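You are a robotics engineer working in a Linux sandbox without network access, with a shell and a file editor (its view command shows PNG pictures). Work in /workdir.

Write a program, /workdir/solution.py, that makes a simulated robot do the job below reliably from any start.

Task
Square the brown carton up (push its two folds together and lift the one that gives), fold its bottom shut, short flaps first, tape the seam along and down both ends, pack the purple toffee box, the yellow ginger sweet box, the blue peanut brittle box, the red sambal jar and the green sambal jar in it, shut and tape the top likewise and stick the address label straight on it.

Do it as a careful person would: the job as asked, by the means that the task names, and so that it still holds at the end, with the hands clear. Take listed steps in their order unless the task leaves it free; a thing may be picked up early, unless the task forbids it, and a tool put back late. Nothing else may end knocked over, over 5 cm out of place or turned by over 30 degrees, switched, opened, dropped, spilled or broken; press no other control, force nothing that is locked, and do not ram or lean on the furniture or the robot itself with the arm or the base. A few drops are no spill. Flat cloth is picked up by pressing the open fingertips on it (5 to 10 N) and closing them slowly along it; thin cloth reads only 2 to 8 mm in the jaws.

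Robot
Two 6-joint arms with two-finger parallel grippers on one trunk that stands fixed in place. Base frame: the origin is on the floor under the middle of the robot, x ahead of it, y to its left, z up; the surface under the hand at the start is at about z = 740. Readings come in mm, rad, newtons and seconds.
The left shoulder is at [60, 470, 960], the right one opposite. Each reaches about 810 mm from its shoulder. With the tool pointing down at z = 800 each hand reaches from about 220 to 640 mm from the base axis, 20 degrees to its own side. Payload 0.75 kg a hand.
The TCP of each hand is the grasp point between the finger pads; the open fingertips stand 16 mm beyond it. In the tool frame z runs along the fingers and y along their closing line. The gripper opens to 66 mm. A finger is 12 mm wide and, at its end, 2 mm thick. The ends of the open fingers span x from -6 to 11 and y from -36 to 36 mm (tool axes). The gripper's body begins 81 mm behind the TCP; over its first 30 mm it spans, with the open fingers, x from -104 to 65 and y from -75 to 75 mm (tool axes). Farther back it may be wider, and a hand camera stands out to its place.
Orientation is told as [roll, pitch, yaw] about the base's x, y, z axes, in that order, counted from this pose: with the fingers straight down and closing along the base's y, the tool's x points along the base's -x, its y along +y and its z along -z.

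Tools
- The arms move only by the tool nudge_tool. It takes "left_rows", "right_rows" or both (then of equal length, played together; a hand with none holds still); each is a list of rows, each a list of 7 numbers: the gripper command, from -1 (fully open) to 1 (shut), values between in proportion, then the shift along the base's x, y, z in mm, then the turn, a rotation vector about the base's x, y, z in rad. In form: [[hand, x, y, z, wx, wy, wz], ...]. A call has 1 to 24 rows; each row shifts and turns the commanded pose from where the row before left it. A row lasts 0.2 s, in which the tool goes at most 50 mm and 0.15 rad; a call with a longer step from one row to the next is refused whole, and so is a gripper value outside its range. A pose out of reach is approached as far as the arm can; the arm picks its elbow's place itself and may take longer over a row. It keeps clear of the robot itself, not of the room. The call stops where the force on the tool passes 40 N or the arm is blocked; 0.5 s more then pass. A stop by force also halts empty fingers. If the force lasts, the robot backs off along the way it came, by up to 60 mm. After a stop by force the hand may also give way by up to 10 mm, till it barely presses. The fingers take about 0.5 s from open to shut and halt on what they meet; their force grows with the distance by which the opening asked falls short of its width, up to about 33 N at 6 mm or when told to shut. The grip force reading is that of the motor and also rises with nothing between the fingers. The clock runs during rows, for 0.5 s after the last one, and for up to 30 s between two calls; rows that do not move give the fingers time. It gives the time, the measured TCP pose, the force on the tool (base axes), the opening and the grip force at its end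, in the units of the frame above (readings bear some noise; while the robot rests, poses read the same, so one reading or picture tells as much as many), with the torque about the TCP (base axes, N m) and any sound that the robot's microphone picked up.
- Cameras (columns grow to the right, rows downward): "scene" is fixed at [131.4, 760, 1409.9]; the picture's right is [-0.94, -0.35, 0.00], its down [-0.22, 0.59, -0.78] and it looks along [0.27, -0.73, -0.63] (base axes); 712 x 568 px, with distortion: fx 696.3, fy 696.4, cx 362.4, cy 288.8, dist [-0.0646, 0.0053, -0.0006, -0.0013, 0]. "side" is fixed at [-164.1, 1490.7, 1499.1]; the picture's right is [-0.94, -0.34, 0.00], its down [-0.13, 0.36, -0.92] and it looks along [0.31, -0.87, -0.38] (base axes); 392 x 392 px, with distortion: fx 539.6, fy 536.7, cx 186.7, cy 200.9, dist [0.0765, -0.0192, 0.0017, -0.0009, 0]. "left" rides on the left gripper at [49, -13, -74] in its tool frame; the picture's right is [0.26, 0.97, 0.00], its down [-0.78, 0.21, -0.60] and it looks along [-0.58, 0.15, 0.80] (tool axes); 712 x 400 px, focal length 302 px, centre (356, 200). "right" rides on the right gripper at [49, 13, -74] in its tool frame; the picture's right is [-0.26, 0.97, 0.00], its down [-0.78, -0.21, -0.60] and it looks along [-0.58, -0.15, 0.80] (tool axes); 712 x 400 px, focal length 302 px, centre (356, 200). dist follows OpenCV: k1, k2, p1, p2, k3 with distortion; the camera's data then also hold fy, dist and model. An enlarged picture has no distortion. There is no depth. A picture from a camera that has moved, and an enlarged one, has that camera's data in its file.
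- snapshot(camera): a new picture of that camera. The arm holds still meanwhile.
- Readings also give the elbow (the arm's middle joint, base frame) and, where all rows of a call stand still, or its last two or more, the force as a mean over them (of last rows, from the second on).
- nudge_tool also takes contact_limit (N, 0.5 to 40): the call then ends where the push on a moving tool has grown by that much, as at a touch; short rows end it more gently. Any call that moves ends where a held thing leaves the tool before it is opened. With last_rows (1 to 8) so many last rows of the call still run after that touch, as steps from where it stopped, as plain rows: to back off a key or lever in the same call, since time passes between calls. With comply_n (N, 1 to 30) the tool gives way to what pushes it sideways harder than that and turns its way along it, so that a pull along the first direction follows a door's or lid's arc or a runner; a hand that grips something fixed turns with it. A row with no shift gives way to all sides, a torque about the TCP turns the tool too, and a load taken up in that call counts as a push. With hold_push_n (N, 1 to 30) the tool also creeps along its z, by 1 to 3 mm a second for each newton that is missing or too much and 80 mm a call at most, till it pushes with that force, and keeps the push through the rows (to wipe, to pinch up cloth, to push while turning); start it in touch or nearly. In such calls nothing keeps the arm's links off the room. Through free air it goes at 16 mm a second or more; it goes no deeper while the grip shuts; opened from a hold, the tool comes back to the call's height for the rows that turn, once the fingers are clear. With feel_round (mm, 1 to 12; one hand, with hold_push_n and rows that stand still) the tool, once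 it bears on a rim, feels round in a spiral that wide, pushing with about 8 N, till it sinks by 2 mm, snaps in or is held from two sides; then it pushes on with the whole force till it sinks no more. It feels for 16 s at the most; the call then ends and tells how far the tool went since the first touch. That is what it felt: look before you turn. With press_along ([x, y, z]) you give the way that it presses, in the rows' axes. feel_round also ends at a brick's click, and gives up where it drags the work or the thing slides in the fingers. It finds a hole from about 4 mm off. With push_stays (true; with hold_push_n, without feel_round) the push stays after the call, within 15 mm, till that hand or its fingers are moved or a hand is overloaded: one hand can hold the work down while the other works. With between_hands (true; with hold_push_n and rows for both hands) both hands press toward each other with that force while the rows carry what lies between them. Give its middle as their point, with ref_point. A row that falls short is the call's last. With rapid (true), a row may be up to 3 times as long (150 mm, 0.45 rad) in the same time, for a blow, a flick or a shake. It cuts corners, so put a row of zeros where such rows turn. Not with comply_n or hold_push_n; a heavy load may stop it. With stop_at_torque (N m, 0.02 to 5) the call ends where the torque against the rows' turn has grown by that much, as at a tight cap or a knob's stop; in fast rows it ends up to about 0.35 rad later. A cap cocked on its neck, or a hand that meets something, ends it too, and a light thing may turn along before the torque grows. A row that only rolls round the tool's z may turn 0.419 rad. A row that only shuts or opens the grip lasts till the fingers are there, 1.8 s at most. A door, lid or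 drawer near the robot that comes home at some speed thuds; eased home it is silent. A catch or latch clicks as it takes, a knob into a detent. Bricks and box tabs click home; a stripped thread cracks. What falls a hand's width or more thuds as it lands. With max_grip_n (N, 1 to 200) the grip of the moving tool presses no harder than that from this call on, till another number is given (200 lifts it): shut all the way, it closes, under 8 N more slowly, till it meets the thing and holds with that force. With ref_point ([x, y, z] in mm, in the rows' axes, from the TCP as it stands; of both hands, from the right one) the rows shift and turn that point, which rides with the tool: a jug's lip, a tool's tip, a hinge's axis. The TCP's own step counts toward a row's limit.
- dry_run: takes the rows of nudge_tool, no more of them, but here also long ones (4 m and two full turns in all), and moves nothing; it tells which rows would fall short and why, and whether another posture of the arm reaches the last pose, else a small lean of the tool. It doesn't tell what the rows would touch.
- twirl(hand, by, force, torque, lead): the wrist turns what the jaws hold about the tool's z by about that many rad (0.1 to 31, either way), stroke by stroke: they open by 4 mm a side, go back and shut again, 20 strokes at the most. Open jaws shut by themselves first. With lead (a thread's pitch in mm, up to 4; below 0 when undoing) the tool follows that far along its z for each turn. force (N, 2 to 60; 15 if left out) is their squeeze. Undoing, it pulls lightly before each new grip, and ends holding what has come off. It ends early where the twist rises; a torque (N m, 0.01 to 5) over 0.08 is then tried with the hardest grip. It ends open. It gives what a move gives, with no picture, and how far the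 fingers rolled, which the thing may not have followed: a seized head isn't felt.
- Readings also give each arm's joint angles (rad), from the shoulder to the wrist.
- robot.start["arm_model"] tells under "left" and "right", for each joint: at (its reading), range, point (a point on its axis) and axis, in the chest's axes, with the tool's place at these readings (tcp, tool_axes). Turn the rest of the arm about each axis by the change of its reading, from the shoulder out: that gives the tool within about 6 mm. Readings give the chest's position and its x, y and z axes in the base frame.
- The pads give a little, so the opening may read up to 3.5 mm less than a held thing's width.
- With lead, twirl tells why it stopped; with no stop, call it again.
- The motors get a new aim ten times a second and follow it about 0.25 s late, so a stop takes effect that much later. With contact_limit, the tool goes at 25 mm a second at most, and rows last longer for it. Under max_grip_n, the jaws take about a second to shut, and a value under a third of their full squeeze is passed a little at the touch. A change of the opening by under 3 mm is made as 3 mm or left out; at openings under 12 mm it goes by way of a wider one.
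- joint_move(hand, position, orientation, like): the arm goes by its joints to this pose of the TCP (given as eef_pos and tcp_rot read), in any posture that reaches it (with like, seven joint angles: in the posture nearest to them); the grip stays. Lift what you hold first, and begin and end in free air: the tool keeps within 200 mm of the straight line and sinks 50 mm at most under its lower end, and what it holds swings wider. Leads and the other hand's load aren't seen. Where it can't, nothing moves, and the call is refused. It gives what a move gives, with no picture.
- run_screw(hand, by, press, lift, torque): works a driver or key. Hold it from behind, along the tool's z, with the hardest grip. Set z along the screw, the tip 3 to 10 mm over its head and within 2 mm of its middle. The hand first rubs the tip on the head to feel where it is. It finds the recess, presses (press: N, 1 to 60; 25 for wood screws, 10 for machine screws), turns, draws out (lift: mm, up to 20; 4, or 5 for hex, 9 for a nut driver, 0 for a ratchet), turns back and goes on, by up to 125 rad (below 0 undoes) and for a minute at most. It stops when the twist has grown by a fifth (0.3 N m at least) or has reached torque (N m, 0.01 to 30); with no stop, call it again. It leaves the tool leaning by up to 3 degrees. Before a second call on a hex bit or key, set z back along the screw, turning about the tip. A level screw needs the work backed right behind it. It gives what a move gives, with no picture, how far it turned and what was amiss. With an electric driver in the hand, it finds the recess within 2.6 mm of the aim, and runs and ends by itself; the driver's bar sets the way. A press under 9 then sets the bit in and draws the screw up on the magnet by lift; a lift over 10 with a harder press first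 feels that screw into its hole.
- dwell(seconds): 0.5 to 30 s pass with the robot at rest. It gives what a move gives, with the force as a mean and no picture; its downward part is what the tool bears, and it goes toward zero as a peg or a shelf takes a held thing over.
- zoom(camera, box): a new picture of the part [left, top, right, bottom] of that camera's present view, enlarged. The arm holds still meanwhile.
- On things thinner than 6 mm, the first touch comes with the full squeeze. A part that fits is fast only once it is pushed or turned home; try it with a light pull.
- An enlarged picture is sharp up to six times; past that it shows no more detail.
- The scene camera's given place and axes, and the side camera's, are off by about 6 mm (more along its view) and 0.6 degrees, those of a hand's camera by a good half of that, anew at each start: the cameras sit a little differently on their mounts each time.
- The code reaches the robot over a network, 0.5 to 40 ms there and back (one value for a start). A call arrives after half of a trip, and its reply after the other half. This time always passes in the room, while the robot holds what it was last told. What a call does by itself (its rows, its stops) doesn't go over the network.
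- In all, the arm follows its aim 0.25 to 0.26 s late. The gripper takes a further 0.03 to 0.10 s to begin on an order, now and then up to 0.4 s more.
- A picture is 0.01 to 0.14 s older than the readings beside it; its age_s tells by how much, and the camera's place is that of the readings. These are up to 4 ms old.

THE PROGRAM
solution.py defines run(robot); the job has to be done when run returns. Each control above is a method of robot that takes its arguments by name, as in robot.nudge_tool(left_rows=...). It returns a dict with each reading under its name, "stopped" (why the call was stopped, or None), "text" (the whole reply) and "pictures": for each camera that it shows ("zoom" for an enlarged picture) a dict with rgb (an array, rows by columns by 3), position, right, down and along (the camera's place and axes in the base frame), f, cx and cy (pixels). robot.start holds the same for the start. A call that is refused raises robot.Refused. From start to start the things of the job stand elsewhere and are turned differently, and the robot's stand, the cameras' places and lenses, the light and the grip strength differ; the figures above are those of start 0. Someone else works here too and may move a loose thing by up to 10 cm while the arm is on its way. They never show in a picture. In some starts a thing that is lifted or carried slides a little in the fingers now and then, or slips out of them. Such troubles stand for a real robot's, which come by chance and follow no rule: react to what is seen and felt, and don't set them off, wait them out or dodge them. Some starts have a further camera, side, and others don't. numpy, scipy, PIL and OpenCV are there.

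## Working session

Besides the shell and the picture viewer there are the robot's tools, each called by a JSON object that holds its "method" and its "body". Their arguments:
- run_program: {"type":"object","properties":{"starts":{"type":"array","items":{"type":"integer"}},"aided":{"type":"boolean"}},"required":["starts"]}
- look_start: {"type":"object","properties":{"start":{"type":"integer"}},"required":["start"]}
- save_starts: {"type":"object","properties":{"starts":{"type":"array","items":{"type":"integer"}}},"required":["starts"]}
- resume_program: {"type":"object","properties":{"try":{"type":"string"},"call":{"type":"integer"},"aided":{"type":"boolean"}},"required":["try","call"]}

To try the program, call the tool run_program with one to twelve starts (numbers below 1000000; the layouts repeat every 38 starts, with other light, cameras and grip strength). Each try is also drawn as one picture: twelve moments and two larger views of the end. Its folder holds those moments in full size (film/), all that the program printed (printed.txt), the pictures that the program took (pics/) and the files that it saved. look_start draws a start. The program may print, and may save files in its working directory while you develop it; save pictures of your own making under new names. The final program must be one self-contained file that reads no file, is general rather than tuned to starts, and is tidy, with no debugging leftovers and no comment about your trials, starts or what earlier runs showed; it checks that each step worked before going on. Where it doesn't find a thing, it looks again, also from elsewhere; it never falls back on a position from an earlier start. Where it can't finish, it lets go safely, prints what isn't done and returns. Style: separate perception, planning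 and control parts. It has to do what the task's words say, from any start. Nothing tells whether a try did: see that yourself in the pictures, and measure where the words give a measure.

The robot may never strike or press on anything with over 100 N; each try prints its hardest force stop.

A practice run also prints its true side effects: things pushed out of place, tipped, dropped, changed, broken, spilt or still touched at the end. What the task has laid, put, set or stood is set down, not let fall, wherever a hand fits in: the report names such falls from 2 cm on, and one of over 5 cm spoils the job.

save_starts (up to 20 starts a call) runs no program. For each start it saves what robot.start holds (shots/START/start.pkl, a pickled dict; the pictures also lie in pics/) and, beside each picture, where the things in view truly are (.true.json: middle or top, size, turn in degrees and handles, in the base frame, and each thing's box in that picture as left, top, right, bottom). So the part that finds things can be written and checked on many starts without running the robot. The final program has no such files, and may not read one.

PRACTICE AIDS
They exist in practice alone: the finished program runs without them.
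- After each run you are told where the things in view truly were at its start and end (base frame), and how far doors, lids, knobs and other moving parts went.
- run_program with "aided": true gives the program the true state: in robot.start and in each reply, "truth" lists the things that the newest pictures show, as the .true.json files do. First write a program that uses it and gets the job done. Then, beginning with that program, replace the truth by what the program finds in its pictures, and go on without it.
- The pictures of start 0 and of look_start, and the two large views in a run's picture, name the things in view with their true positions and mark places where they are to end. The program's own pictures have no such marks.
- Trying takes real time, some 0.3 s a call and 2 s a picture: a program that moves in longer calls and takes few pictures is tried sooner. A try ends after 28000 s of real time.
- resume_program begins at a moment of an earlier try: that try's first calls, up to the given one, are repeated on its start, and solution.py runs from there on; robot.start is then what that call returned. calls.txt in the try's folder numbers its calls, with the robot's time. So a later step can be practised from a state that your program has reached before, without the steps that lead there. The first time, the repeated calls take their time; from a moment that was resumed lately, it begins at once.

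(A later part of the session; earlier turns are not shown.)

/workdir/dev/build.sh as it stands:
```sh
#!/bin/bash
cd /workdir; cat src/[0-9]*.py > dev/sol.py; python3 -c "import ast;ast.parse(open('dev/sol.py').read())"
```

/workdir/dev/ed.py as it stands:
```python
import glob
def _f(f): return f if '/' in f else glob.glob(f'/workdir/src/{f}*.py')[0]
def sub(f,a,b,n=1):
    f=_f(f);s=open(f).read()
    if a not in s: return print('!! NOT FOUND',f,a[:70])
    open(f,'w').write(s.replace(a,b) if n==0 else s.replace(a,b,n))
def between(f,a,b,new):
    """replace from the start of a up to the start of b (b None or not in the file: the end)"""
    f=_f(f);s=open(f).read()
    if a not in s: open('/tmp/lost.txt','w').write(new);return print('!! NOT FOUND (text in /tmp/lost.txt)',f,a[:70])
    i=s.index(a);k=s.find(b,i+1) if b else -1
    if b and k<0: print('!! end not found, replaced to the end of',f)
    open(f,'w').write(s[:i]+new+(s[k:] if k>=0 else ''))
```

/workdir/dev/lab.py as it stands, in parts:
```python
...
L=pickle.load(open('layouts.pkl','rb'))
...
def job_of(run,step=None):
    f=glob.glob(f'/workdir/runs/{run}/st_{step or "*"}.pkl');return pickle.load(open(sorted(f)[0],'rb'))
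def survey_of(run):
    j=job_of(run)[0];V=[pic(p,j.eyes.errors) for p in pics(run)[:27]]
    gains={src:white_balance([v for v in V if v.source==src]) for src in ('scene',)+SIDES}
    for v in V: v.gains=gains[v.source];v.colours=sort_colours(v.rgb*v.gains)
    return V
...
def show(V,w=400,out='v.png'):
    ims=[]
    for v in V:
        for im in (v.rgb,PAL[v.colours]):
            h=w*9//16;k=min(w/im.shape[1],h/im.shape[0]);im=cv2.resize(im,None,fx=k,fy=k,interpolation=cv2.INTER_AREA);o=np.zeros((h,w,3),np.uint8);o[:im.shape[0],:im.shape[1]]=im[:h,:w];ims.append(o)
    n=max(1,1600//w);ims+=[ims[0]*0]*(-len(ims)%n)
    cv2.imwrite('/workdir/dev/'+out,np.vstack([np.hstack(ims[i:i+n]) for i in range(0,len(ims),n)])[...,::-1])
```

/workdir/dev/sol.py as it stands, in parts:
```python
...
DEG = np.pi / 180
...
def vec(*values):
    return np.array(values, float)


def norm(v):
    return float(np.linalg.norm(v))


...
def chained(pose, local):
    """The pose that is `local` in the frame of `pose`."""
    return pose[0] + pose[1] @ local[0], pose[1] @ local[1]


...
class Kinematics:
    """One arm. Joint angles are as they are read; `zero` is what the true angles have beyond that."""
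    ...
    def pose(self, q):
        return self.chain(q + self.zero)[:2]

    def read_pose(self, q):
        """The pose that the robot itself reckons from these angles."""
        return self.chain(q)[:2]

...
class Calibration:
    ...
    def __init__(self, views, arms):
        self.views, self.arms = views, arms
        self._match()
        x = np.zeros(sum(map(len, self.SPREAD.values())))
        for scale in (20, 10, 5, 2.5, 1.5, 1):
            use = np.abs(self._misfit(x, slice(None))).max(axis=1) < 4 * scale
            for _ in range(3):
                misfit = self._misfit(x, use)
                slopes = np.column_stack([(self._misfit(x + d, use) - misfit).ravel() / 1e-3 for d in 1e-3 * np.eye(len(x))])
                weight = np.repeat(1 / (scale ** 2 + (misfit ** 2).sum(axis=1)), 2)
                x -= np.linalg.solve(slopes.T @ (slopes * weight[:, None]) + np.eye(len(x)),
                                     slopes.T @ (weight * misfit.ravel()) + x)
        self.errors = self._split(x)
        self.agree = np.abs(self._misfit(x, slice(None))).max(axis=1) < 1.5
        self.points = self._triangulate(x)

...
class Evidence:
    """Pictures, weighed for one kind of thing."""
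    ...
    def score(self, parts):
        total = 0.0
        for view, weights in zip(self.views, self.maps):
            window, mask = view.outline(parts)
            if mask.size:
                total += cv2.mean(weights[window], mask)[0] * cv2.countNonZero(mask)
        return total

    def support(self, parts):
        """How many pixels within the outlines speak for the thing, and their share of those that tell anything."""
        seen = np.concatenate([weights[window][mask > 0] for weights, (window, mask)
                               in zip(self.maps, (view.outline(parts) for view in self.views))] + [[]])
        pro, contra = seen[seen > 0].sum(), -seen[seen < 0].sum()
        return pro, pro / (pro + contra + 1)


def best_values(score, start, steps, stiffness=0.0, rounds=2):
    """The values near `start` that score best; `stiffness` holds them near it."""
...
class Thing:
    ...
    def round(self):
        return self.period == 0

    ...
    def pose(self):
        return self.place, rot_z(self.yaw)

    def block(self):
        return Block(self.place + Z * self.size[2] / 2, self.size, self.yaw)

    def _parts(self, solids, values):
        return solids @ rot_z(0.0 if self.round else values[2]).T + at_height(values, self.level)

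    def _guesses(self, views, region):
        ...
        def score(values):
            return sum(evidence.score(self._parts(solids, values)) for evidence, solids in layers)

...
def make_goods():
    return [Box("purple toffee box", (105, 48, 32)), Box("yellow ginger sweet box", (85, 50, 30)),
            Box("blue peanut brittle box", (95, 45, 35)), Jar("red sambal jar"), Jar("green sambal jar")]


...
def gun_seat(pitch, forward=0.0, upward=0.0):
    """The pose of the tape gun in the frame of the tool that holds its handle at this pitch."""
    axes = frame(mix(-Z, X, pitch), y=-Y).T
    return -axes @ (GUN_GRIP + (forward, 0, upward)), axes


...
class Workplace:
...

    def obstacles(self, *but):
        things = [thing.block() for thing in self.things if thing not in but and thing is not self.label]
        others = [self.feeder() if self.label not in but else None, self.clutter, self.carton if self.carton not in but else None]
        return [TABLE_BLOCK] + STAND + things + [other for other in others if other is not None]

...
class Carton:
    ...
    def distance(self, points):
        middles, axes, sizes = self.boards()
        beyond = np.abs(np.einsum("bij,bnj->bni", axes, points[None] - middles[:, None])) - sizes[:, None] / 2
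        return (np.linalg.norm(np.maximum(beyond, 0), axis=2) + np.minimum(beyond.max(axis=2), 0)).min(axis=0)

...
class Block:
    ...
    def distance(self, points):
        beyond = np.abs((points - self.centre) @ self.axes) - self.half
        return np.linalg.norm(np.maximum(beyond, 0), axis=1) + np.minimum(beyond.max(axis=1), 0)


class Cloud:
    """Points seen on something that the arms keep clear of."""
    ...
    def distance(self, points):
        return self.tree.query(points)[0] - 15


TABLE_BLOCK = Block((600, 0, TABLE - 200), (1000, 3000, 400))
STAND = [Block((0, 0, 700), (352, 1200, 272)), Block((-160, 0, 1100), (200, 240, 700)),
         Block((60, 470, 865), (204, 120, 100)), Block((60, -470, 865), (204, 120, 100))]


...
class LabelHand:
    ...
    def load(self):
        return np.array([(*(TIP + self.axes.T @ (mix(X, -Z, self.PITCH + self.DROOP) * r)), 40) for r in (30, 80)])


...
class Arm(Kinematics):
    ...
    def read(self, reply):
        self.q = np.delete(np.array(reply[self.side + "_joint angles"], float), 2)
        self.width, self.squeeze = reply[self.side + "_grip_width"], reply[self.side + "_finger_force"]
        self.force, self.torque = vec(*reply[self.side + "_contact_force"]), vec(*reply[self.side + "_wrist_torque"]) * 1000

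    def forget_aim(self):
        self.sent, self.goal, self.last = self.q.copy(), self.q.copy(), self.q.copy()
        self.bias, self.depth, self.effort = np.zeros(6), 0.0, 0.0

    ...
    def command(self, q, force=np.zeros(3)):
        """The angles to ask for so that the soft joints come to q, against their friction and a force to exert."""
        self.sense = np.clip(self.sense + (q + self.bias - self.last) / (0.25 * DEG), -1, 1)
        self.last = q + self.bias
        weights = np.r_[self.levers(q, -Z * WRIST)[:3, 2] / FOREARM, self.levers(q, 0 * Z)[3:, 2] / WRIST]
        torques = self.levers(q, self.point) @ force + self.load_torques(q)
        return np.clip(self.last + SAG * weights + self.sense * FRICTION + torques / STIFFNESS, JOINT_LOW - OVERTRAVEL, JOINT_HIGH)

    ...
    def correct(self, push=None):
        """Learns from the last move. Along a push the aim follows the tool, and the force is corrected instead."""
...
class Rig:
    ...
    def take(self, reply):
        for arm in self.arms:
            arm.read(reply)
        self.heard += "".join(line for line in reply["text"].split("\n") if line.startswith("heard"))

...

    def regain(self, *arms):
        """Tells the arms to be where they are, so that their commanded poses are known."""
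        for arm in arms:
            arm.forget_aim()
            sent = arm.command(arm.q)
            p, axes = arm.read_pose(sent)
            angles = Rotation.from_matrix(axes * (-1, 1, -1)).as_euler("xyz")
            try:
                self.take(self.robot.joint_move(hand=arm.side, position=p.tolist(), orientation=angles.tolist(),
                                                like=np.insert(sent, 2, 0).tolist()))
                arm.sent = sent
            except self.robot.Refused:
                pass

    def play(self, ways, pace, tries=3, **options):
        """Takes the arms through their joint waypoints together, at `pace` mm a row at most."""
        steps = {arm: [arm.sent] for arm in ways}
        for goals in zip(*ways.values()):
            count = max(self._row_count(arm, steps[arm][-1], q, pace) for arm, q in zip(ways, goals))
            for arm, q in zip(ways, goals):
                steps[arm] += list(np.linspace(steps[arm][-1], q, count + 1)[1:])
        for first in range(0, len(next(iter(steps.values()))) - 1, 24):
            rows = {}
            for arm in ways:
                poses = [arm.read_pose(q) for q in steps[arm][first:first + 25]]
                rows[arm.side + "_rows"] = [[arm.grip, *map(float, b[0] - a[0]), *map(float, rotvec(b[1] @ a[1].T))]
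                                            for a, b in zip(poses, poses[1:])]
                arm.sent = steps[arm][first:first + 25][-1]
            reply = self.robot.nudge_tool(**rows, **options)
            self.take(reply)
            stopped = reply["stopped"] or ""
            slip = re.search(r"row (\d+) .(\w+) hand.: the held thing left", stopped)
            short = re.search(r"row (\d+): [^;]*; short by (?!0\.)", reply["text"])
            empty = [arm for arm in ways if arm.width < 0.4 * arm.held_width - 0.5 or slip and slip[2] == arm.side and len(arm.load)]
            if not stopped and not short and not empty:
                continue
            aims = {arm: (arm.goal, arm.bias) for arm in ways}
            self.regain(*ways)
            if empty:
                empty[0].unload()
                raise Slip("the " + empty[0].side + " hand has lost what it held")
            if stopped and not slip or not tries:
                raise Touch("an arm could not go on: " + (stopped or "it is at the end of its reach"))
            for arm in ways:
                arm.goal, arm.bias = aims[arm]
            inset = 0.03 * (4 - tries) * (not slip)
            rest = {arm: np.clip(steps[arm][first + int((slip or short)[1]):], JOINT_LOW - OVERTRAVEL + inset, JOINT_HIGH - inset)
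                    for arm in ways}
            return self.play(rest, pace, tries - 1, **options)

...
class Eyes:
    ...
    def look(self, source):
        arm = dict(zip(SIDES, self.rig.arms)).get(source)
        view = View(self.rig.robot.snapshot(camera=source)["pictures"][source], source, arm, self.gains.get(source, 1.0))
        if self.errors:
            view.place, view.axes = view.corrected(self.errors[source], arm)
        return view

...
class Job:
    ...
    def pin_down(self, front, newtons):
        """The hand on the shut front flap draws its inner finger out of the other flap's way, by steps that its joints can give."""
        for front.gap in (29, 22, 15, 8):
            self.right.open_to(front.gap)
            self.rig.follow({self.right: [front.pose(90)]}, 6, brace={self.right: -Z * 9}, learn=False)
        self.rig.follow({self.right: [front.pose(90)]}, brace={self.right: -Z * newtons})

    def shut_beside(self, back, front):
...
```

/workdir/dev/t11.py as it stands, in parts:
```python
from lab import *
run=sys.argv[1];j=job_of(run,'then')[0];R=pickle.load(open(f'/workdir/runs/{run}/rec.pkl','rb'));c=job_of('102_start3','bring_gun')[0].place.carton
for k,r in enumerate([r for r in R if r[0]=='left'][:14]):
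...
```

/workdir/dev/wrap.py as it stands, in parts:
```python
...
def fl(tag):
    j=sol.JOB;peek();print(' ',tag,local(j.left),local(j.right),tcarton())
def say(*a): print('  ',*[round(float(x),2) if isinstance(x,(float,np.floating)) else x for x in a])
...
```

```bash
cd /workdir; sed -n '1,/^def make_label/p' src/22_models.py; sed -n '/^def sort_colours/,/^class Calibration/p' src/20_perception.py; cat dev/lab.py
```

```text
def liking(**weights):
    """How much each colour class speaks for a thing. What isn't named speaks against it, but for DARK."""
    return np.array([{"dark": 0, **weights}.get(name, -1) for name in COLOURS], np.float32)


class Evidence:
    """Pictures, weighed for one kind of thing."""

    def __init__(self, views, weights):
        self.views, self.weights = views, weights
        self.maps = [weights[view.colours] for view in views]

    def score(self, parts):
        total = 0.0
        for view, weights in zip(self.views, self.maps):
            window, mask = view.outline(parts)
            if mask.size:
                total += cv2.mean(weights[window], mask)[0] * cv2.countNonZero(mask)
        return total

    def support(self, parts):
        """How many pixels within the outlines speak for the thing, and their share of those that tell anything."""
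        seen = np.concatenate([weights[window][mask > 0] for weights, (window, mask)
                               in zip(self.maps, (view.outline(parts) for view in self.views))] + [[]])
        pro, contra = seen[seen > 0].sum(), -seen[seen < 0].sum()
        return pro, pro / (pro + contra + 1)


def best_values(score, start, steps, stiffness=0.0, rounds=2):
    """The values near `start` that score best; `stiffness` holds them near it."""
    start, steps = np.asarray(start, float), np.asarray(steps, float)
    x = np.zeros(len(start))
    for size in 0.5 ** np.arange(rounds):
        simplex = x + size * np.vstack([np.zeros(len(x)), np.eye(len(x))])
        x = minimize(lambda v: np.sum(stiffness * v ** 2) - score(start + v * steps), x, method="Nelder-Mead",
                     options=dict(initial_simplex=simplex, xatol=0.04, fatol=np.inf, maxfev=60 * len(x),
                                  adaptive=len(x) > 4)).x
    return start + x * steps


def slab(centre, size):
    return np.tile(box_corners(size) + centre, (3, 1))


def drum(centre, diameter, height):
    ring = np.array([heading(a) for a in np.arange(12) * np.pi / 6]) * diameter * 0.512
    return np.vstack([ring - Z * height / 2, ring + Z * height / 2]) + centre


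class Thing:
    """A rigid thing on the table. Each of its layers is a list of convex solids with the colours to be seen there.

    It counts as found if the pictures bear out the first `telling` of them.
    """

    lies, lookalike, telling = False, None, 1

    def __init__(self, name, size, layers, period=np.pi, middle=0.0):
        self.name, self.size, self.period, self.middle = name, vec(*size), period, middle
        self.layers = [(np.array(solids), weights) for solids, weights in layers]
        self.place, self.yaw, self.level, self.score = None, 0.0, TABLE, 0.0

    @property
    def round(self):
        return self.period == 0

    @property
    def pose(self):
        return self.place, rot_z(self.yaw)

    def block(self):
        return Block(self.place + Z * self.size[2] / 2, self.size, self.yaw)

    def _parts(self, solids, values):
        return solids @ rot_z(0.0 if self.round else values[2]).T + at_height(values, self.level)

    def _guesses(self, views, region):
        (x0, y0), (x1, y1) = region
        grid = np.stack(np.meshgrid(np.arange(x0, x1, 5.0), np.arange(y0, y1, 5.0), [self.level + self.size[2] - 2]), -1)[:, :, 0]
        votes = np.array([self.layers[0][1][view.colours_at(grid)] for view in views])
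        votes = np.where(votes > 0, 3 * votes ** 2, votes).sum(axis=0) / ((votes != 0).sum(axis=0) + 1)
        near, around = (cv2.GaussianBlur(np.maximum(votes, 0).astype(np.float32), (0, 0), self.size[:2].min() / k) for k in (16, 7))
        votes = near - around
        if self.lookalike and self.lookalike.place is not None:
            votes[self.lookalike.block().distance(grid.reshape(-1, 3)).reshape(votes.shape) < 15] = -np.inf
        for _ in range(6):
            peak = grid[np.unravel_index(votes.argmax(), votes.shape)]
            votes[np.linalg.norm(grid - peak, axis=2) < self.size[:2].min() * 0.6] = -np.inf
            yield self._turns(peak, 15 * DEG)

    def _turns(self, middle, step):
        yaws = [0.0] if self.round else np.arange(0, self.period, step)
        return [vec(*(middle - heading(yaw) * self.middle)[:2], yaw) for yaw in yaws]

    def locate(self, views, region=None):
        """Looks for the thing within a region (least and greatest x and y) or near its place; tells whether it is there."""
        region = region or (self.place[:2] - 135, self.place[:2] + 135)
        layers = [(Evidence(views, weights), solids) for solids, weights in self.layers]

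        def score(values):
            return sum(evidence.score(self._parts(solids, values)) for evidence, solids in layers)

        def refined(guess):
            return best_values(score, guess, (10, 10, 0.15))

        guesses = sorted((max(group, key=score) for group in self._guesses(views, region)), key=score)[-3:]
        best = max(map(refined, guesses + ([] if self.place is None else [vec(*self.place[:2], self.yaw)])), key=score)
        best = max(best, refined(max(self._turns(flat(best) + heading(best[2]) * self.middle, 5 * DEG), key=score)), key=score)
        pixels, share = np.min([evidence.support(self._parts(solids, best)) for evidence, solids in layers[:self.telling]], axis=0)
        DEV.found(self, pixels, share)
        if pixels < 150 or share < 0.55:
            return False
        self.place, self.score = at_height(best, self.level), score(best)
        self.yaw = 0.0 if self.round else self.yaw + wrap(best[2] - self.yaw, self.period)
        return True


RIVALS = dict(purple=-0.5, yellow=-0.5, blue=-0.5, red=-0.3, green=-0.3)


class Box(Thing):
    """A small box. On its side it looks much the same; its width between the fingers tells how it rests."""

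    def __init__(self, name, size):
        colour = name.split()[0]
        self.colour = COLOURS.index(colour)
        body = [slab(Z * size[2] / 2, size)], liking(**{**RIVALS, colour: 1}, white=0, other=0, card=-0.5, cloth=-0.6,
                                                      orange=0.7 if colour == "yellow" else -1)
        print_on_top = [slab(Z * size[2], vec(*size) * (0.9, 0.58, 0))], liking(white=0.5, other=0.2, card=0)
        super().__init__(name, size, [body, print_on_top])

    def tumble(self):
        self.size[1:] = sorted(self.size[1:], reverse=True)

    def examine(self, views):
        return self.locate(views)

    def fits(self, width):
        if abs(width + 1 - self.size[2]) < 4:
            self.size = self.size[[0, 2, 1]]
        return abs(width + 1 - self.size[1]) < 4.5


class Jar(Thing):
    """A jar that stands or, after a fall, lies with its x toward the lid."""

    def __init__(self, name):
        colour = name.split()[0]
        lid = [drum(Z * 52, 51, 16)], liking(**{**RIVALS, colour: 1}, white=-0.5, other=-0.5)
        whole = liking(**{**RIVALS, "yellow": 0, colour: 1}, white=0.3, other=0.2, card=-0.6)
        super().__init__(name, (51, 51, 60), [lid], period=0)
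        self.colour, self.standing = COLOURS.index(colour), (self.size, self.period, self.layers)
        self.outlines = (Thing(name, (51, 51, 60), [([drum(Z * 30, 50, 60)], whole)], period=0),
                         Thing(name, (60, 51, 51), [([drum(0 * Z, 50, 60) @ rot_y(np.pi / 2).T + Z * 25.5], whole)]))

    @property
    def lies(self):
        return not self.round

    def stand(self):
        self.size, self.period, self.layers = self.standing

    def tumble(self):
        lying = self.outlines[1]
        self.size, self.period, self.layers = lying.size, lying.period, lying.layers

    def examine(self, views):
        """Tells from close pictures whether the jar stands or lies, and at which end the lid is: that is the brighter one."""
        for outline in self.outlines:
            outline.place, outline.level, outline.score = self.place, self.level, 0.0
            outline.locate(views)
        DEV.say('outlines', [(round(o.score), o.place.round(), round(o.yaw / DEG), np.round(o.found, 2)) for o in self.outlines])
        if self.outlines[0].score > self.outlines[1].score:
            self.stand()
            return self.locate(views)
        self.tumble()
        if not self.locate(views):
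            return False
        self.yaw = max(self.yaw, self.yaw + np.pi, key=lambda yaw: sum(self._glow(view, yaw) for view in views))
        DEV.say('glow', [[round(self._glow(view, yaw)) for view in views] for yaw in (self.yaw, self.yaw + np.pi)], self.yaw / DEG)
        return True

    def _glow(self, view, yaw):
        """How bright the jar's colour is round the end that points toward the yaw."""
        normals = np.array([mix(Z, heading(yaw + np.pi / 2), a) for a in np.linspace(-1.5, 1.5, 15)])
        points = self.place + Z * 25.5 + normals * 25 + heading(yaw) * np.arange(19.0, 29, 2)[:, None, None]
        seen = (normals @ unit(view.place - self.place) > 0.3) & (view.colours_at(points) == self.colour)
        return float(((view.rgb_at(points).max(axis=2) / 100.0) ** 2 * seen).sum()) * view.focal[0] / norm(view.place - self.place)

    def fits(self, width):
        return abs(width + 1 - self.size[1]) < 4.5


def make_goods():
    return [Box("purple toffee box", (105, 48, 32)), Box("yellow ginger sweet box", (85, 50, 30)),
            Box("blue peanut brittle box", (95, 45, 35)), Jar("red sambal jar"), Jar("green sambal jar")]


def make_gun():
    body = [slab((-88, -17, 29), (132, 25, 24)), drum(vec(35, 9, 29), 109, 48)], liking(red=1, orange=1, card=0.5, other=0)
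    red = [slab((-88, -17, 29), (132, 25, 24)), drum(vec(35, 9, 54), 74, 1)], liking(red=1, other=0)
    gun = Thing("tape gun", (307, 125, 58), [body, red], 2 * np.pi, 35.0)
    gun.telling = 2
    return gun


GUN_GRIP, ROLLER, ROLLER_RADIUS = vec(-44, -17, 24), vec(141, -50, 29), 12.0


def gun_seat(pitch, forward=0.0, upward=0.0):
    """The pose of the tape gun in the frame of the tool that holds its handle at this pitch."""
    axes = frame(mix(-Z, X, pitch), y=-Y).T
    return -axes @ (GUN_GRIP + (forward, 0, upward)), axes


def find_gun_seat(gun, views, tool):
    """How the gun has settled between the fingers."""
    layers = [(Evidence(views, weights), solids) for solids, weights in
              ((gun.layers[0][0], liking(red=1, orange=1, card=0, other=0)), gun.layers[1])]

    def parts(solids, values):
        place, axes = chained(tool, gun_seat(*values))
        return solids @ axes.T + place

    best = best_values(lambda v: sum(e.score(parts(solids, v)) for e, solids in layers), (45 * DEG, 0, 0), (0.08, 4, 3), 30.0, 3)
    pixels, share = layers[0][0].support(parts(layers[0][1], best))
    DEV.say('seat', best[0] / DEG, best[1:], pixels, share)
    if pixels < 5000 or share < 0.8:
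        raise Trouble("the tape gun is not in the hand as it should be")
    return gun_seat(*best)


def find_roller(view, gun, axes):
    """By how much, along the given axes, the roller and the tape that runs to it are seen beside where they should be."""
    evidence = Evidence([view], liking(orange=1, card=0.7, red=0.7, other=-0.3, dark=-0.2))
    band = np.vstack([slab(point, (2, 2, 48))[:12] for point in (ROLLER - (9, 6, 0), ROLLER + (-36, 36, 0))])
    parts = np.array([drum(ROLLER, 22, 48), band]) @ gun[1].T + gun[0]
    starts = [vec(across, up) for across in range(-24, 25, 6) for up in (-6, 0, 6)]

    def score(values):
        return evidence.score(parts + axes @ values)

    best = best_values(score, max(starts, key=score), (3, 3), 3.0)
    pixels, share = evidence.support(parts + axes @ best)
    DEV.say('roller', best, pixels, share)
    return best if share > 0.8 and pixels > 500 else np.zeros(2)


def make_label():
def sort_colours(rgb):
    """The colour class of each pixel. DARK is the robot or deep shade, CLOTH the table's top."""
    hue, strength, value = hues(rgb)
    bluish = (hue > 180) & (hue < 240) & (strength > 30)
    lit = bluish & (value > 110)
    usual_hue, usual = (np.median(hue[lit]), np.median(strength[lit])) if lit.sum() > 20000 else (206, 100)
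    classes = [(DARK, (value < 42) | (value < 120) & (strength * value < 22 * 255)),
               (BLUE, bluish & (hue > usual_hue + 3) & (strength > usual + 15)
                & (5 * (hue - usual_hue) + strength - usual > 75)),
               (CLOTH, bluish),
               (WHITE, (strength < 42) & (value > 140)),
               (PURPLE, (hue >= 250) & (hue < 320) & (strength > 45)),
               (GREEN, (hue > 85) & (hue < 160) & (strength > 65)),
               (YELLOW, (hue > 42) & (hue < 68) & (strength > 80)),
               (RED, ((hue > 345) | (hue < 9)) & (strength > 120)),
               (ORANGE, (hue > 22) & (hue <= 42) & (strength > 172)),
               (CARD, (hue > 23) & (hue <= 42) & (strength > 66))]
    return np.select([where for _, where in classes], [name for name, _ in classes], OTHER).astype(np.uint8)


class View:
    """A picture without distortion, and the place of its camera."""

    def __init__(self, picture, source, arm=None, gains=1.0):
        self.source, self.q = source, None if arm is None else arm.q.copy()
        self.rgb = np.ascontiguousarray(picture["rgb"], np.uint8)
        self.focal = vec(picture["f"], picture.get("fy") or picture["f"])
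        self.centre = vec(picture["cx"], picture["cy"]) - 0.5
        if picture.get("dist") is not None:
            lens = np.array([[self.focal[0], 0, self.centre[0]], [0, self.focal[1], self.centre[1]], [0, 0, 1]])
            self.rgb = cv2.undistort(self.rgb, lens, np.asarray(picture["dist"], float))
        axes = np.column_stack([picture["right"], picture["down"], picture["along"]])
        self.told = np.asarray(picture["position"], float), Rotation.from_matrix(axes).as_matrix()
        self.place, self.axes = self.told
        self.colours = sort_colours(self.rgb * gains)

    def corrected(self, errors, arm=None):
        """The camera's pose, given its errors: shift and turn on its mount, then the zeros of the arm's joints."""
        place, axes = self.told
        if arm is not None:
            read, true = arm.read_pose(self.q), arm.read_pose(self.q + errors[6:])
            change = true[1] @ read[1].T
            place, axes = true[0] + change @ (place - read[0]), change @ axes
        return place + axes @ errors[:3], axes @ rot(errors[3:6])

    def project(self, points):
        """Pixels and depths of points."""
        local = (points - self.place) @ self.axes
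        return self.centre + self.focal * local[..., :2] / np.maximum(local[..., 2:], 1.0), local[..., 2]

    def colours_at(self, points):
        """The colour class that is seen toward each point; DARK outside the picture."""
        pixels, depth = self.project(points)
        size = np.array(self.colours.shape[::-1])
        inside = (depth > 30) & ((pixels >= 0) & (pixels <= size - 1)).all(axis=-1)
        pixels = np.clip(np.round(pixels), 0, size - 1).astype(int)
        return np.where(inside, self.colours[pixels[..., 1], pixels[..., 0]], DARK)

    def rgb_at(self, grid):
        """The picture as it falls on a grid of points."""
        return cv2.remap(self.rgb, self.project(grid)[0].astype(np.float32), None, cv2.INTER_LINEAR)

    def outline(self, parts):
        """The part of the picture around convex solids (an array of their corners), and their mask in it."""
        local = (parts - self.place) @ self.axes
        if local[..., 2].min() < 15:
            local = [cut_at_depth(part, 15) for part in local if part[:, 2].max() > 15]
        pixels = [self.centre + self.focal * part[:, :2] / part[:, 2:] for part in local]
        every = np.vstack(pixels + [np.full((0, 2), 0.0)])
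        low = np.maximum(every.min(axis=0, initial=1e4), 0).astype(int)
        high = np.minimum(every.max(axis=0, initial=-1) + 2, self.colours.shape[::-1]).astype(int)
        mask = np.zeros(np.maximum(high - low, 0)[::-1], np.uint8)
        if mask.size:
            for part in pixels:
                cv2.fillConvexPoly(mask, cv2.convexHull(((part - low) * 8).astype(np.int32)), 1, cv2.LINE_8, 3)
        return np.s_[low[1]:low[1] + mask.shape[0], low[0]:low[0] + mask.shape[1]], mask

    def sights(self, pixels):
        """Unit directions, in the camera's own axes, of pixels."""
        rays = np.c_[(pixels - self.centre) / self.focal, np.ones(len(pixels))]
        return rays / np.linalg.norm(rays, axis=1)[:, None]


def cut_at_depth(corners, depth):
    """Corners of what is left of a convex solid beyond a depth."""
    far, near = corners[corners[:, 2] > depth][:, None], corners[corners[:, 2] <= depth][None]
    cuts = far + (near - far) * (depth - far[..., 2:]) / (near[..., 2:] - far[..., 2:])
    return np.vstack([far[:, 0], cuts.reshape(-1, 3)])


def find_features(view):
    """Pixels and descriptors of spots that can be told again, and whether each has the table's blue."""
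    dark = cv2.morphologyEx((view.colours == DARK).astype(np.uint8), cv2.MORPH_OPEN, np.ones((9, 9), np.uint8))
    bright = 1 - cv2.dilate(dark, np.ones((13, 13), np.uint8))
    spots, words = cv2.SIFT_create(1500, contrastThreshold=0.012).detectAndCompute(
        cv2.cvtColor(view.rgb, cv2.COLOR_RGB2GRAY), bright)
    if len(spots) < 2:
        return np.zeros((2, 2)), np.zeros((2, 128), np.float32), np.zeros(2, bool)
    pixels = np.array([s.pt for s in spots]) - 0.25
    blue = cv2.erode((view.colours == CLOTH).astype(np.uint8), np.ones((11, 11), np.uint8))
    return pixels, np.sqrt(words / words.sum(axis=1, keepdims=True)), blue[tuple(pixels[:, ::-1].astype(int).T)] > 0


class Calibration:
from wrap import *
L=pickle.load(open('layouts.pkl','rb'))
def views_of(s):
    views,err,pts=pickle.load(open(f'sv{s}.pkl','rb'))
    gains={src:white_balance([v for v in views if v.source==src]) for src in ('scene',)+SIDES}
    for v in views:
        v.colours=sort_colours(v.rgb*gains[v.source])
    return views
import json,lib
class _A: pass
def pic(path,errors=None,gains=None):
    d=json.load(open(path[:-4]+'.json'));d['rgb']=cv2.imread(path)[...,::-1];src=path[:-4].split('_')[-1];a=None
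    if src in SIDES:
        C=np.column_stack([d['right'],d['down'],d['along']]);R=Rotation.from_matrix(C@lib.CAMR[src].T).as_matrix();p=vec(*d['position'])-R@lib.CAMP[src]
        k=Kinematics(src);S=k.solutions((p,R));a=_A();a.q=S[0] if S else vec(*WATCH[src])
        if not S or joint_margin(a.q)<0: a.q=k.nearest(np.clip(a.q,JOINT_LOW,JOINT_HIGH),(p,R))
    v=View(d,src,a,(gains or {}).get(src,1.0));v.name=path.split('/')[-1]
    if errors: v.place,v.axes=v.corrected(errors[src],Kinematics(src) if a else None)
    return v
def pics(run): return sorted([p for p in glob.glob(f'/workdir/runs/{run}/pics/*.png') if not p.split('/')[-1].startswith('000') and 'zoom' not in p and 'side' not in p],key=lambda p:int(p.split('/')[-1].split('_')[0]))
def job_of(run,step=None):
    f=glob.glob(f'/workdir/runs/{run}/st_{step or "*"}.pkl');return pickle.load(open(sorted(f)[0],'rb'))
def survey_of(run):
    j=job_of(run)[0];V=[pic(p,j.eyes.errors) for p in pics(run)[:27]]
    gains={src:white_balance([v for v in V if v.source==src]) for src in ('scene',)+SIDES}
    for v in V: v.gains=gains[v.source];v.colours=sort_colours(v.rgb*v.gains)
    return V
PAL=np.array([(0,0,0),(128,128,128),(120,200,255),(170,120,60),(255,255,255),(160,0,200),(255,255,0),(0,0,255),(255,0,0),(0,200,0),(255,140,0)],np.uint8)
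def show(V,w=400,out='v.png'):
    ims=[]
    for v in V:
        for im in (v.rgb,PAL[v.colours]):
            h=w*9//16;k=min(w/im.shape[1],h/im.shape[0]);im=cv2.resize(im,None,fx=k,fy=k,interpolation=cv2.INTER_AREA);o=np.zeros((h,w,3),np.uint8);o[:im.shape[0],:im.shape[1]]=im[:h,:w];ims.append(o)
    n=max(1,1600//w);ims+=[ims[0]*0]*(-len(ims)%n)
    cv2.imwrite('/workdir/dev/'+out,np.vstack([np.hstack(ims[i:i+n]) for i in range(0,len(ims),n)])[...,::-1])
```

```bash
cd /workdir/dev; cat > ta.py <<'E'
from lab import *
from sol import *
sol.DEV=sys.modules['wrap']
j,n,T=job_of('125_start71','survey');V=survey_of('125_start71')
y=make_goods()[1];y.lookalike=j.place.gun
layers=[(Evidence(V,w),s) for s,w in y.layers]
sc=lambda v:sum(e.score(y._parts(s,v)) for e,s in layers)
for g in y._guesses(V,(j.place.low,j.place.high)):
    b=max(g,key=sc);r=best_values(sc,b,(10,10,.15));print(b.round(1),round(sc(b)),r.round(1),round(sc(r)),layers[0][0].support(y._parts(layers[0][1],r)))
t=vec(506,371,27*DEG);print('true',sc(t),layers[0][0].support(y._parts(layers[0][1],t)),T['yellow ginger sweet box']['centre'])
per=[(Evidence([v],y.layers[0][1]).support(y._parts(y.layers[0][0],t))) for v in V];print([(round(a),round(b,1)) for a,b in per])
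ph=vec(807,195,-45*DEG);per2=[(Evidence([v],y.layers[0][1]).support(y._parts(y.layers[0][0],ph))) for v in V];print([(round(a),round(b,1)) for a,b in per2])
k=np.argsort([-a for a,b in per2])[:2];k2=np.argsort([-a/(b+.01) for a,b in per])[:2]
show([V[i] for i in list(k)+list(k2)])
print({s:np.round(g,2) for s,g in j.eyes.gains.items()})
E
python3 ta.py; sed -n '/^def hues/,/^def sort_colours/p' ../src/20_perception.py
```

```text
[540. 370.   0.] -7231 [511.1 367.2   0.4] 13605 (np.float64(11071.299988925457), np.float64(0.8864770063178938))
[855.  -10.    1.6] 705 [812.9   2.1   1.8] 1709 (np.float64(324.599999666214), np.float64(0.4539225280628261))
[530.  400.    1.6] -9001 [510.9 367.    0.5] 13651 (np.float64(11043.299988925457), np.float64(0.8874611233160606))
[480. 370.   0.] -5025 [511.1 367.2   0.5] 13627 (np.float64(11066.299988925457), np.float64(0.8863037489923222))
[830.  -80.    0.5] 1555 [833.4 -55.3   0.5] 2030 (np.float64(1585.4999950528145), np.float64(0.8062957681469819))
[845.  170.    2.4] 1166 [807.7 193.8   2.3] 2355 (np.float64(696.2999977469444), np.float64(0.7397216609089328))
true 8555.799932911992 (np.float64(9203.999989151955), np.float64(0.800076491439937)) [506.0, 371.0, 755.0]
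[(0, np.float64(0.0)), (0, np.float64(0.0)), (0, np.float64(0.0)), (0, np.float64(0.0)), (0, np.float64(0.0)), (0, np.float64(0.0)), (843, np.float64(0.9)), (875, np.float64(0.9)), (0, np.float64(0.0)), (0, np.float64(0.0)), (0, np.float64(0.0)), (830, np.float64(0.7)), (0, np.float64(0.0)), (1392, np.float64(0.8)), (0, np.float64(0.0)), (850, np.float64(0.9)), (0, np.float64(0.0)), (164, np.float64(0.6)), (1063, np.float64(0.8)), (119, np.float64(0.5)), (1008, np.float64(0.8)), (23, np.float64(0.1)), (182, np.float64(1.0)), (0, np.float64(0.0)), (865, np.float64(0.9)), (893, np.float64(0.8)), (96, np.float64(0.3))]
[(0, np.float64(0.0)), (0, np.float64(0.0)), (0, np.float64(0.0)), (0, np.float64(0.0)), (0, np.float64(0.0)), (0, np.float64(0.0)), (169, np.float64(0.9)), (0, np.float64(0.0)), (0, np.float64(0.0)), (0, np.float64(0.0)), (0, np.float64(0.0)), (0, np.float64(0.0)), (0, np.float64(0.0)), (0, np.float64(0.0)), (92, np.float64(0.4)), (161, np.float64(0.9)), (0, np.float64(0.0)), (0, np.float64(0.0)), (0, np.float64(0.0)), (0, np.float64(0.0)), (0, np.float64(0.0)), (0, np.float64(0.0)), (0, np.float64(0.0)), (0, np.float64(0.0)), (168, np.float64(0.9)), (0, np.float64(0.0)), (45, np.float64(0.7))]
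{'scene': array([0.9, 1. , 1. ]), 'left': array([1. , 1. , 1.1]), 'right': array([1. , 1. , 1.1])}
def hues(rgb, blur=0.7):
    """Hue in degrees, strength and value up to 255."""
    hue, strength, value = cv2.split(cv2.cvtColor(cv2.GaussianBlur(rgb.astype(np.float32), (0, 0), blur), cv2.COLOR_RGB2HSV))
    return hue, strength * 255, value


def white_balance(views):
    """Gains for red, green and blue that make the robot's black about neutral and give brown card its usual hue."""
    pixels = np.vstack([cv2.blur(view.rgb, (5, 5))[::3, ::3].reshape(-1, 3) for view in views]) + 0.5
    ratios = pixels / pixels[:, 1:2]
    black = (pixels.min(axis=1) > 0.7 * pixels.max(axis=1)) & (pixels[:, 1] > 25) & (pixels[:, 1] < 80)
    gains = np.median(ratios[black], axis=0) ** -0.55 if black.sum() > 300 else np.ones(3)
    hue, strength, value = (part.ravel() for part in hues((pixels * gains)[:, None], 0.01))
    card = (hue > 24) & (hue < 48) & (strength > 70) & (strength < 165) & (value > 80) & (value < 245)
    if card.sum() > 300:
        red, _, blue = np.median(ratios[card], axis=0) * gains
        gains[0] *= np.clip((blue + (1 - blue) * 60 / 35) / red, 0.95, 1.05)
    return gains


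def sort_colours(rgb):
```

View /workdir/dev/v.png

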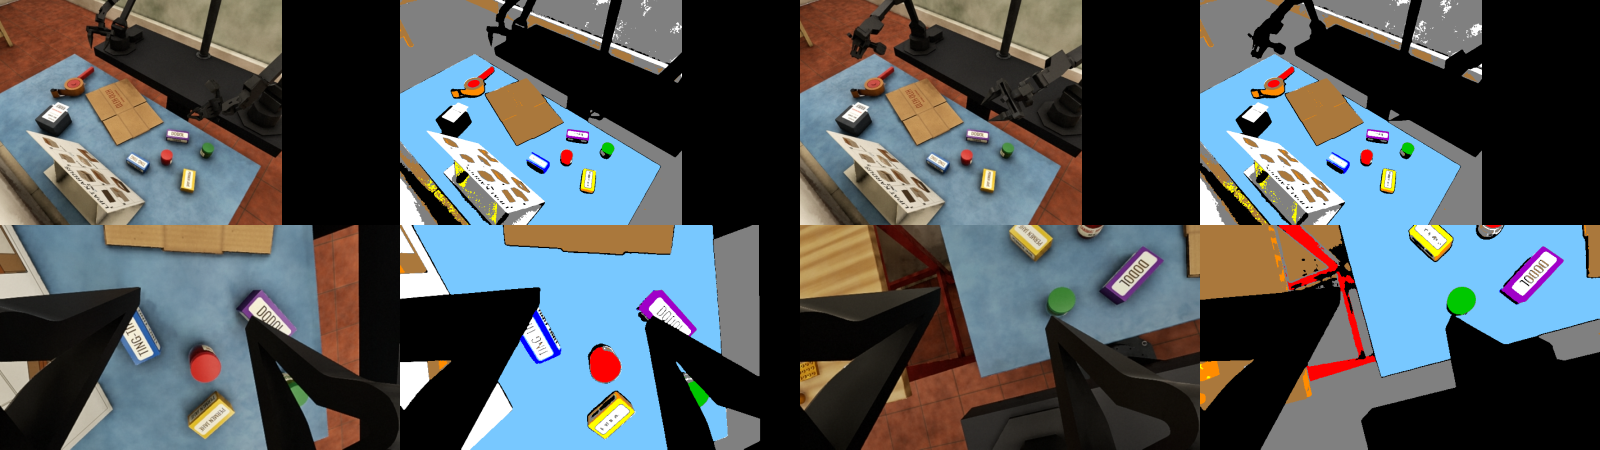

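```bash
cd /workdir/dev; cat > /tmp/e.py <<'E'
from ed import *
sub('22','''        guesses = sorted((max(group, key=score) for group in self._guesses(views, region)), key=score)[-3:]
''','''        guesses = [max(group, key=score) for group in self._guesses(views, region)]
''')
sub('22','''    def obstacles(self, *but):
''','''    def obstacles(self, *but):
        self.clutter = self.clutter and self.clutter.without([thing.block() for thing in self.things])
''')
sub('30','''        return self.tree.query(points)[0] - 15
''','''        return self.tree.query(points)[0] - 15

    def without(self, blocks):
        """What is left when the points at these blocks are taken away, if anything."""
        points = self.tree.data[np.min([block.distance(self.tree.data) for block in blocks], axis=0) > 15]
        return Cloud(points) if len(points) else None
''')
between('40','    def regain(self, *arms):','    def play(self','''    def send(self, arm, q):
        """Sets an arm's commanded pose outright; rows only tell by how much it changes."""
        p, axes = arm.read_pose(q)
        angles = Rotation.from_matrix(axes * (-1, 1, -1)).as_euler("xyz")
        with contextlib.suppress(self.robot.Refused):
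            for _ in range(2):
                reply = self.robot.joint_move(hand=arm.side, position=p.tolist(), orientation=angles.tolist(), like=np.insert(q, 2, 0).tolist())
                self.take(reply)
                arm.sent = q
                if not reply["stopped"]:
                    return

    def regain(self, *arms):
        """Tells the arms to be where they are."""
        for arm in arms:
            arm.forget_aim()
            self.send(arm, arm.command(arm.q))

''')
sub('40','''            self.regain(*ways)
''','''            self.regain(*ways)
            for arm in self.arms if stopped else ():
                if arm not in ways:
                    self.send(arm, arm.sent)
''')
sub('40','''        for arm in ways:
            arm.correct()

    def follow''','''        for arm in ways:
            if norm(arm.miss) > 25:
                DEV.say('stale', arm.side, arm.miss)
                self.send(arm, arm.sent)
            arm.correct()

    def follow''')
sub('54','''        self.rig.follow({self.right: [front.pose(90)]}, brace={self.right: -Z * newtons})
''','''        for _ in range(3):
            self.rig.follow({self.right: [front.pose(90)]}, push={self.right: (-Z, newtons)})
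            DEV.fl('pin')
''')
E
PYTHONPATH=.:$PYTHONPATH python3 /tmp/e.py; bash build.sh; cat > ta.py <<'E'
from lab import *
import pickle,re,sys,glob
for f in sorted(glob.glob('/workdir/runs/1[12]*/log.txt')):
    t=open(f).read();run=f.split('/')[-2]
    if 'the held' not in t or '== survey' not in t: continue
    calls=[l.split() for l in open(f.replace('log','calls'))];moves=[int(c[0]) for c in calls if c[-1] not in('snapshot','zoom')]
    R=pickle.load(open(f'/workdir/runs/{run}/rec.pkl','rb'))
    for m in re.finditer(r'\[(\d+)\] stopped.*\((right) hand\): the held',t):
        n=int(m[1]);L=[r for r in R if r[0]=='right'];K=sol.Kinematics('right');i=moves.index(n)
        for k in (i-1,i):
            p,A=chained(K.pose(L[k][2]),gun_seat(46*DEG));print(run,n,p.round(),'x',A[:,0].round(2),'z',A[:,2].round(2))
E
python3 ta.py; sed -n '/== shut_bottom/,$p' ../runs/125_start70/log.txt | grep -A12 "\[374\]" | cut -c1-150
```

```text
117_start39 608 [ 556. -451.  867.] x [0.9 0.5 0.1] z [-0.2  0.2  1. ]
117_start39 608 [ 559. -450.  870.] x [0.9 0.5 0.1] z [-0.2  0.2  1. ]
117_start53 684 [ 447. -438.  833.] x [1.  0.2 0. ] z [-0.1  0.1  1. ]
117_start53 684 [ 447. -437.  833.] x [1.  0.2 0. ] z [-0.1  0.1  1. ]
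125_start64 251 [ 551. -390.  875.] x [ 1.  -0.2  0.1] z [-0.1 -0.1  1. ]
125_start64 251 [ 554. -391.  879.] x [ 1.  -0.2  0.1] z [-0.1 -0.1  1. ]
125_start64 359 [ 485. -364.  785.] x [1.  0.1 0.1] z [-0.1 -0.   1. ]
125_start64 359 [ 487. -365.  786.] x [1.  0.1 0.1] z [-0.1 -0.   1. ]
125_start64 360 [ 487. -365.  786.] x [1.  0.1 0.1] z [-0.1 -0.   1. ]
125_start64 360 [ 486. -364.  785.] x [1.  0.1 0.1] z [-0.1 -0.   1. ]
125_start70 374 [ 429. -451. 1176.] x [ 0.7  0.8 -0. ] z [-0.6  0.6  0.6]
125_start70 374 [ 430. -451. 1184.] x [ 0.7  0.8 -0. ] z [-0.6  0.6  0.5]
  [374] stopped in row 24 (right hand): the held thing left the tool; the commanded pose is now the measured one heard: thud
   gunfound (0, 0.0)
   gunfound (109, 0.06)
   gunfound (600, 0.27)
The tape gun has slipped out of the hand and is not back at its place: the tape gun was lost
   M[382 -85 876] yaw-36 cor90 up[90 90 90 90] lo[0 0 0 0] sh0.99 | T[334, -156, 876] -36/90 w88,88 B 90 90 90 90 T 0 0 4~ -1~
   tape [20 21 22 23 23 25 26 27 26 26 27 26 26 27 25 26 25 25 24 24 25 26 26 27 26 25 22 22 20 19 19 18 18 19 12 12 11] {-1: array([28., 28., 29., 28
== tape call 412 sim 521 real 816 T[334, -156, 876] -36/90 w88,88 B 90 90 90 90 T 0 0 4~ -1~
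  err [ 1 -1  0] rot [0 0 0] L [-10  92 -13] [-78  93 -13] R [-48 -92 -15] F [ 5  9 -1] [ -8 -10   0]
  err [ 3 -5  2] rot [-1  0 -1] L [-16  93 -15] [-84  92 -15] R [-49 -92 -15] F [ 6 10 -1] [ -6 -14  -1]
  err [12 -6  2] rot [ 0  1 -1] L [-26  93 -15] [-94  93 -16] R [-50 -90 -16] F [ 2  9 -1] [ -2 -14  -1]
   M[375  67 876] yaw-2 cor90 up[90 90 90 90] lo[0 0 0 0] sh0.98 | T[377, -22, 876] -1/90 w88~,88 B 90 90 90 90 T 0~ 0~ 1~ -1
  err [ 9 -1 16] rot [0 0 0] L [ 28  91 -16] [-40  91 -16] R [-10 -89 -16] F [ 1 11 -2] [ -3 -12   1]
```

```bash
cd /workdir/runs/125_start70; ls | head -30; cat printed.txt | head; ls film; ls pics | grep png | awk -F_ '$1>395 && $1<450' | tr '\n' ' '
```

```text
calls.txt
film
film.png
log.txt
pics
printed.txt
rec.pkl
solution.py
st_bring_back.pkl
st_clear_room.pkl
st_fail.pkl
st_pack.pkl
st_shut_bottom.pkl
st_shut_top.pkl
st_square_up.pkl
st_stand_up.pkl
st_survey.pkl
st_tape.pkl
st_turn_over.pkl
00_0s.png
01_433s.png
02_568s.png
03_681s.png
04_799s.png
05_808s.png
06_833s.png
07_849s.png
08_854s.png
09_864s.png
10_879s.png
11_944s.png
396_scene.png 399_scene.png 410_right.png 411_scene.png 414_scene.png 415_left.png 416_right.png 418_right.png 420_right.png 422_right.png 424_right.png 426_right.png 429_right.png 431_right.png 434_right.png 436_right.png 440_scene.png 441_left.png 442_right.png 
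```

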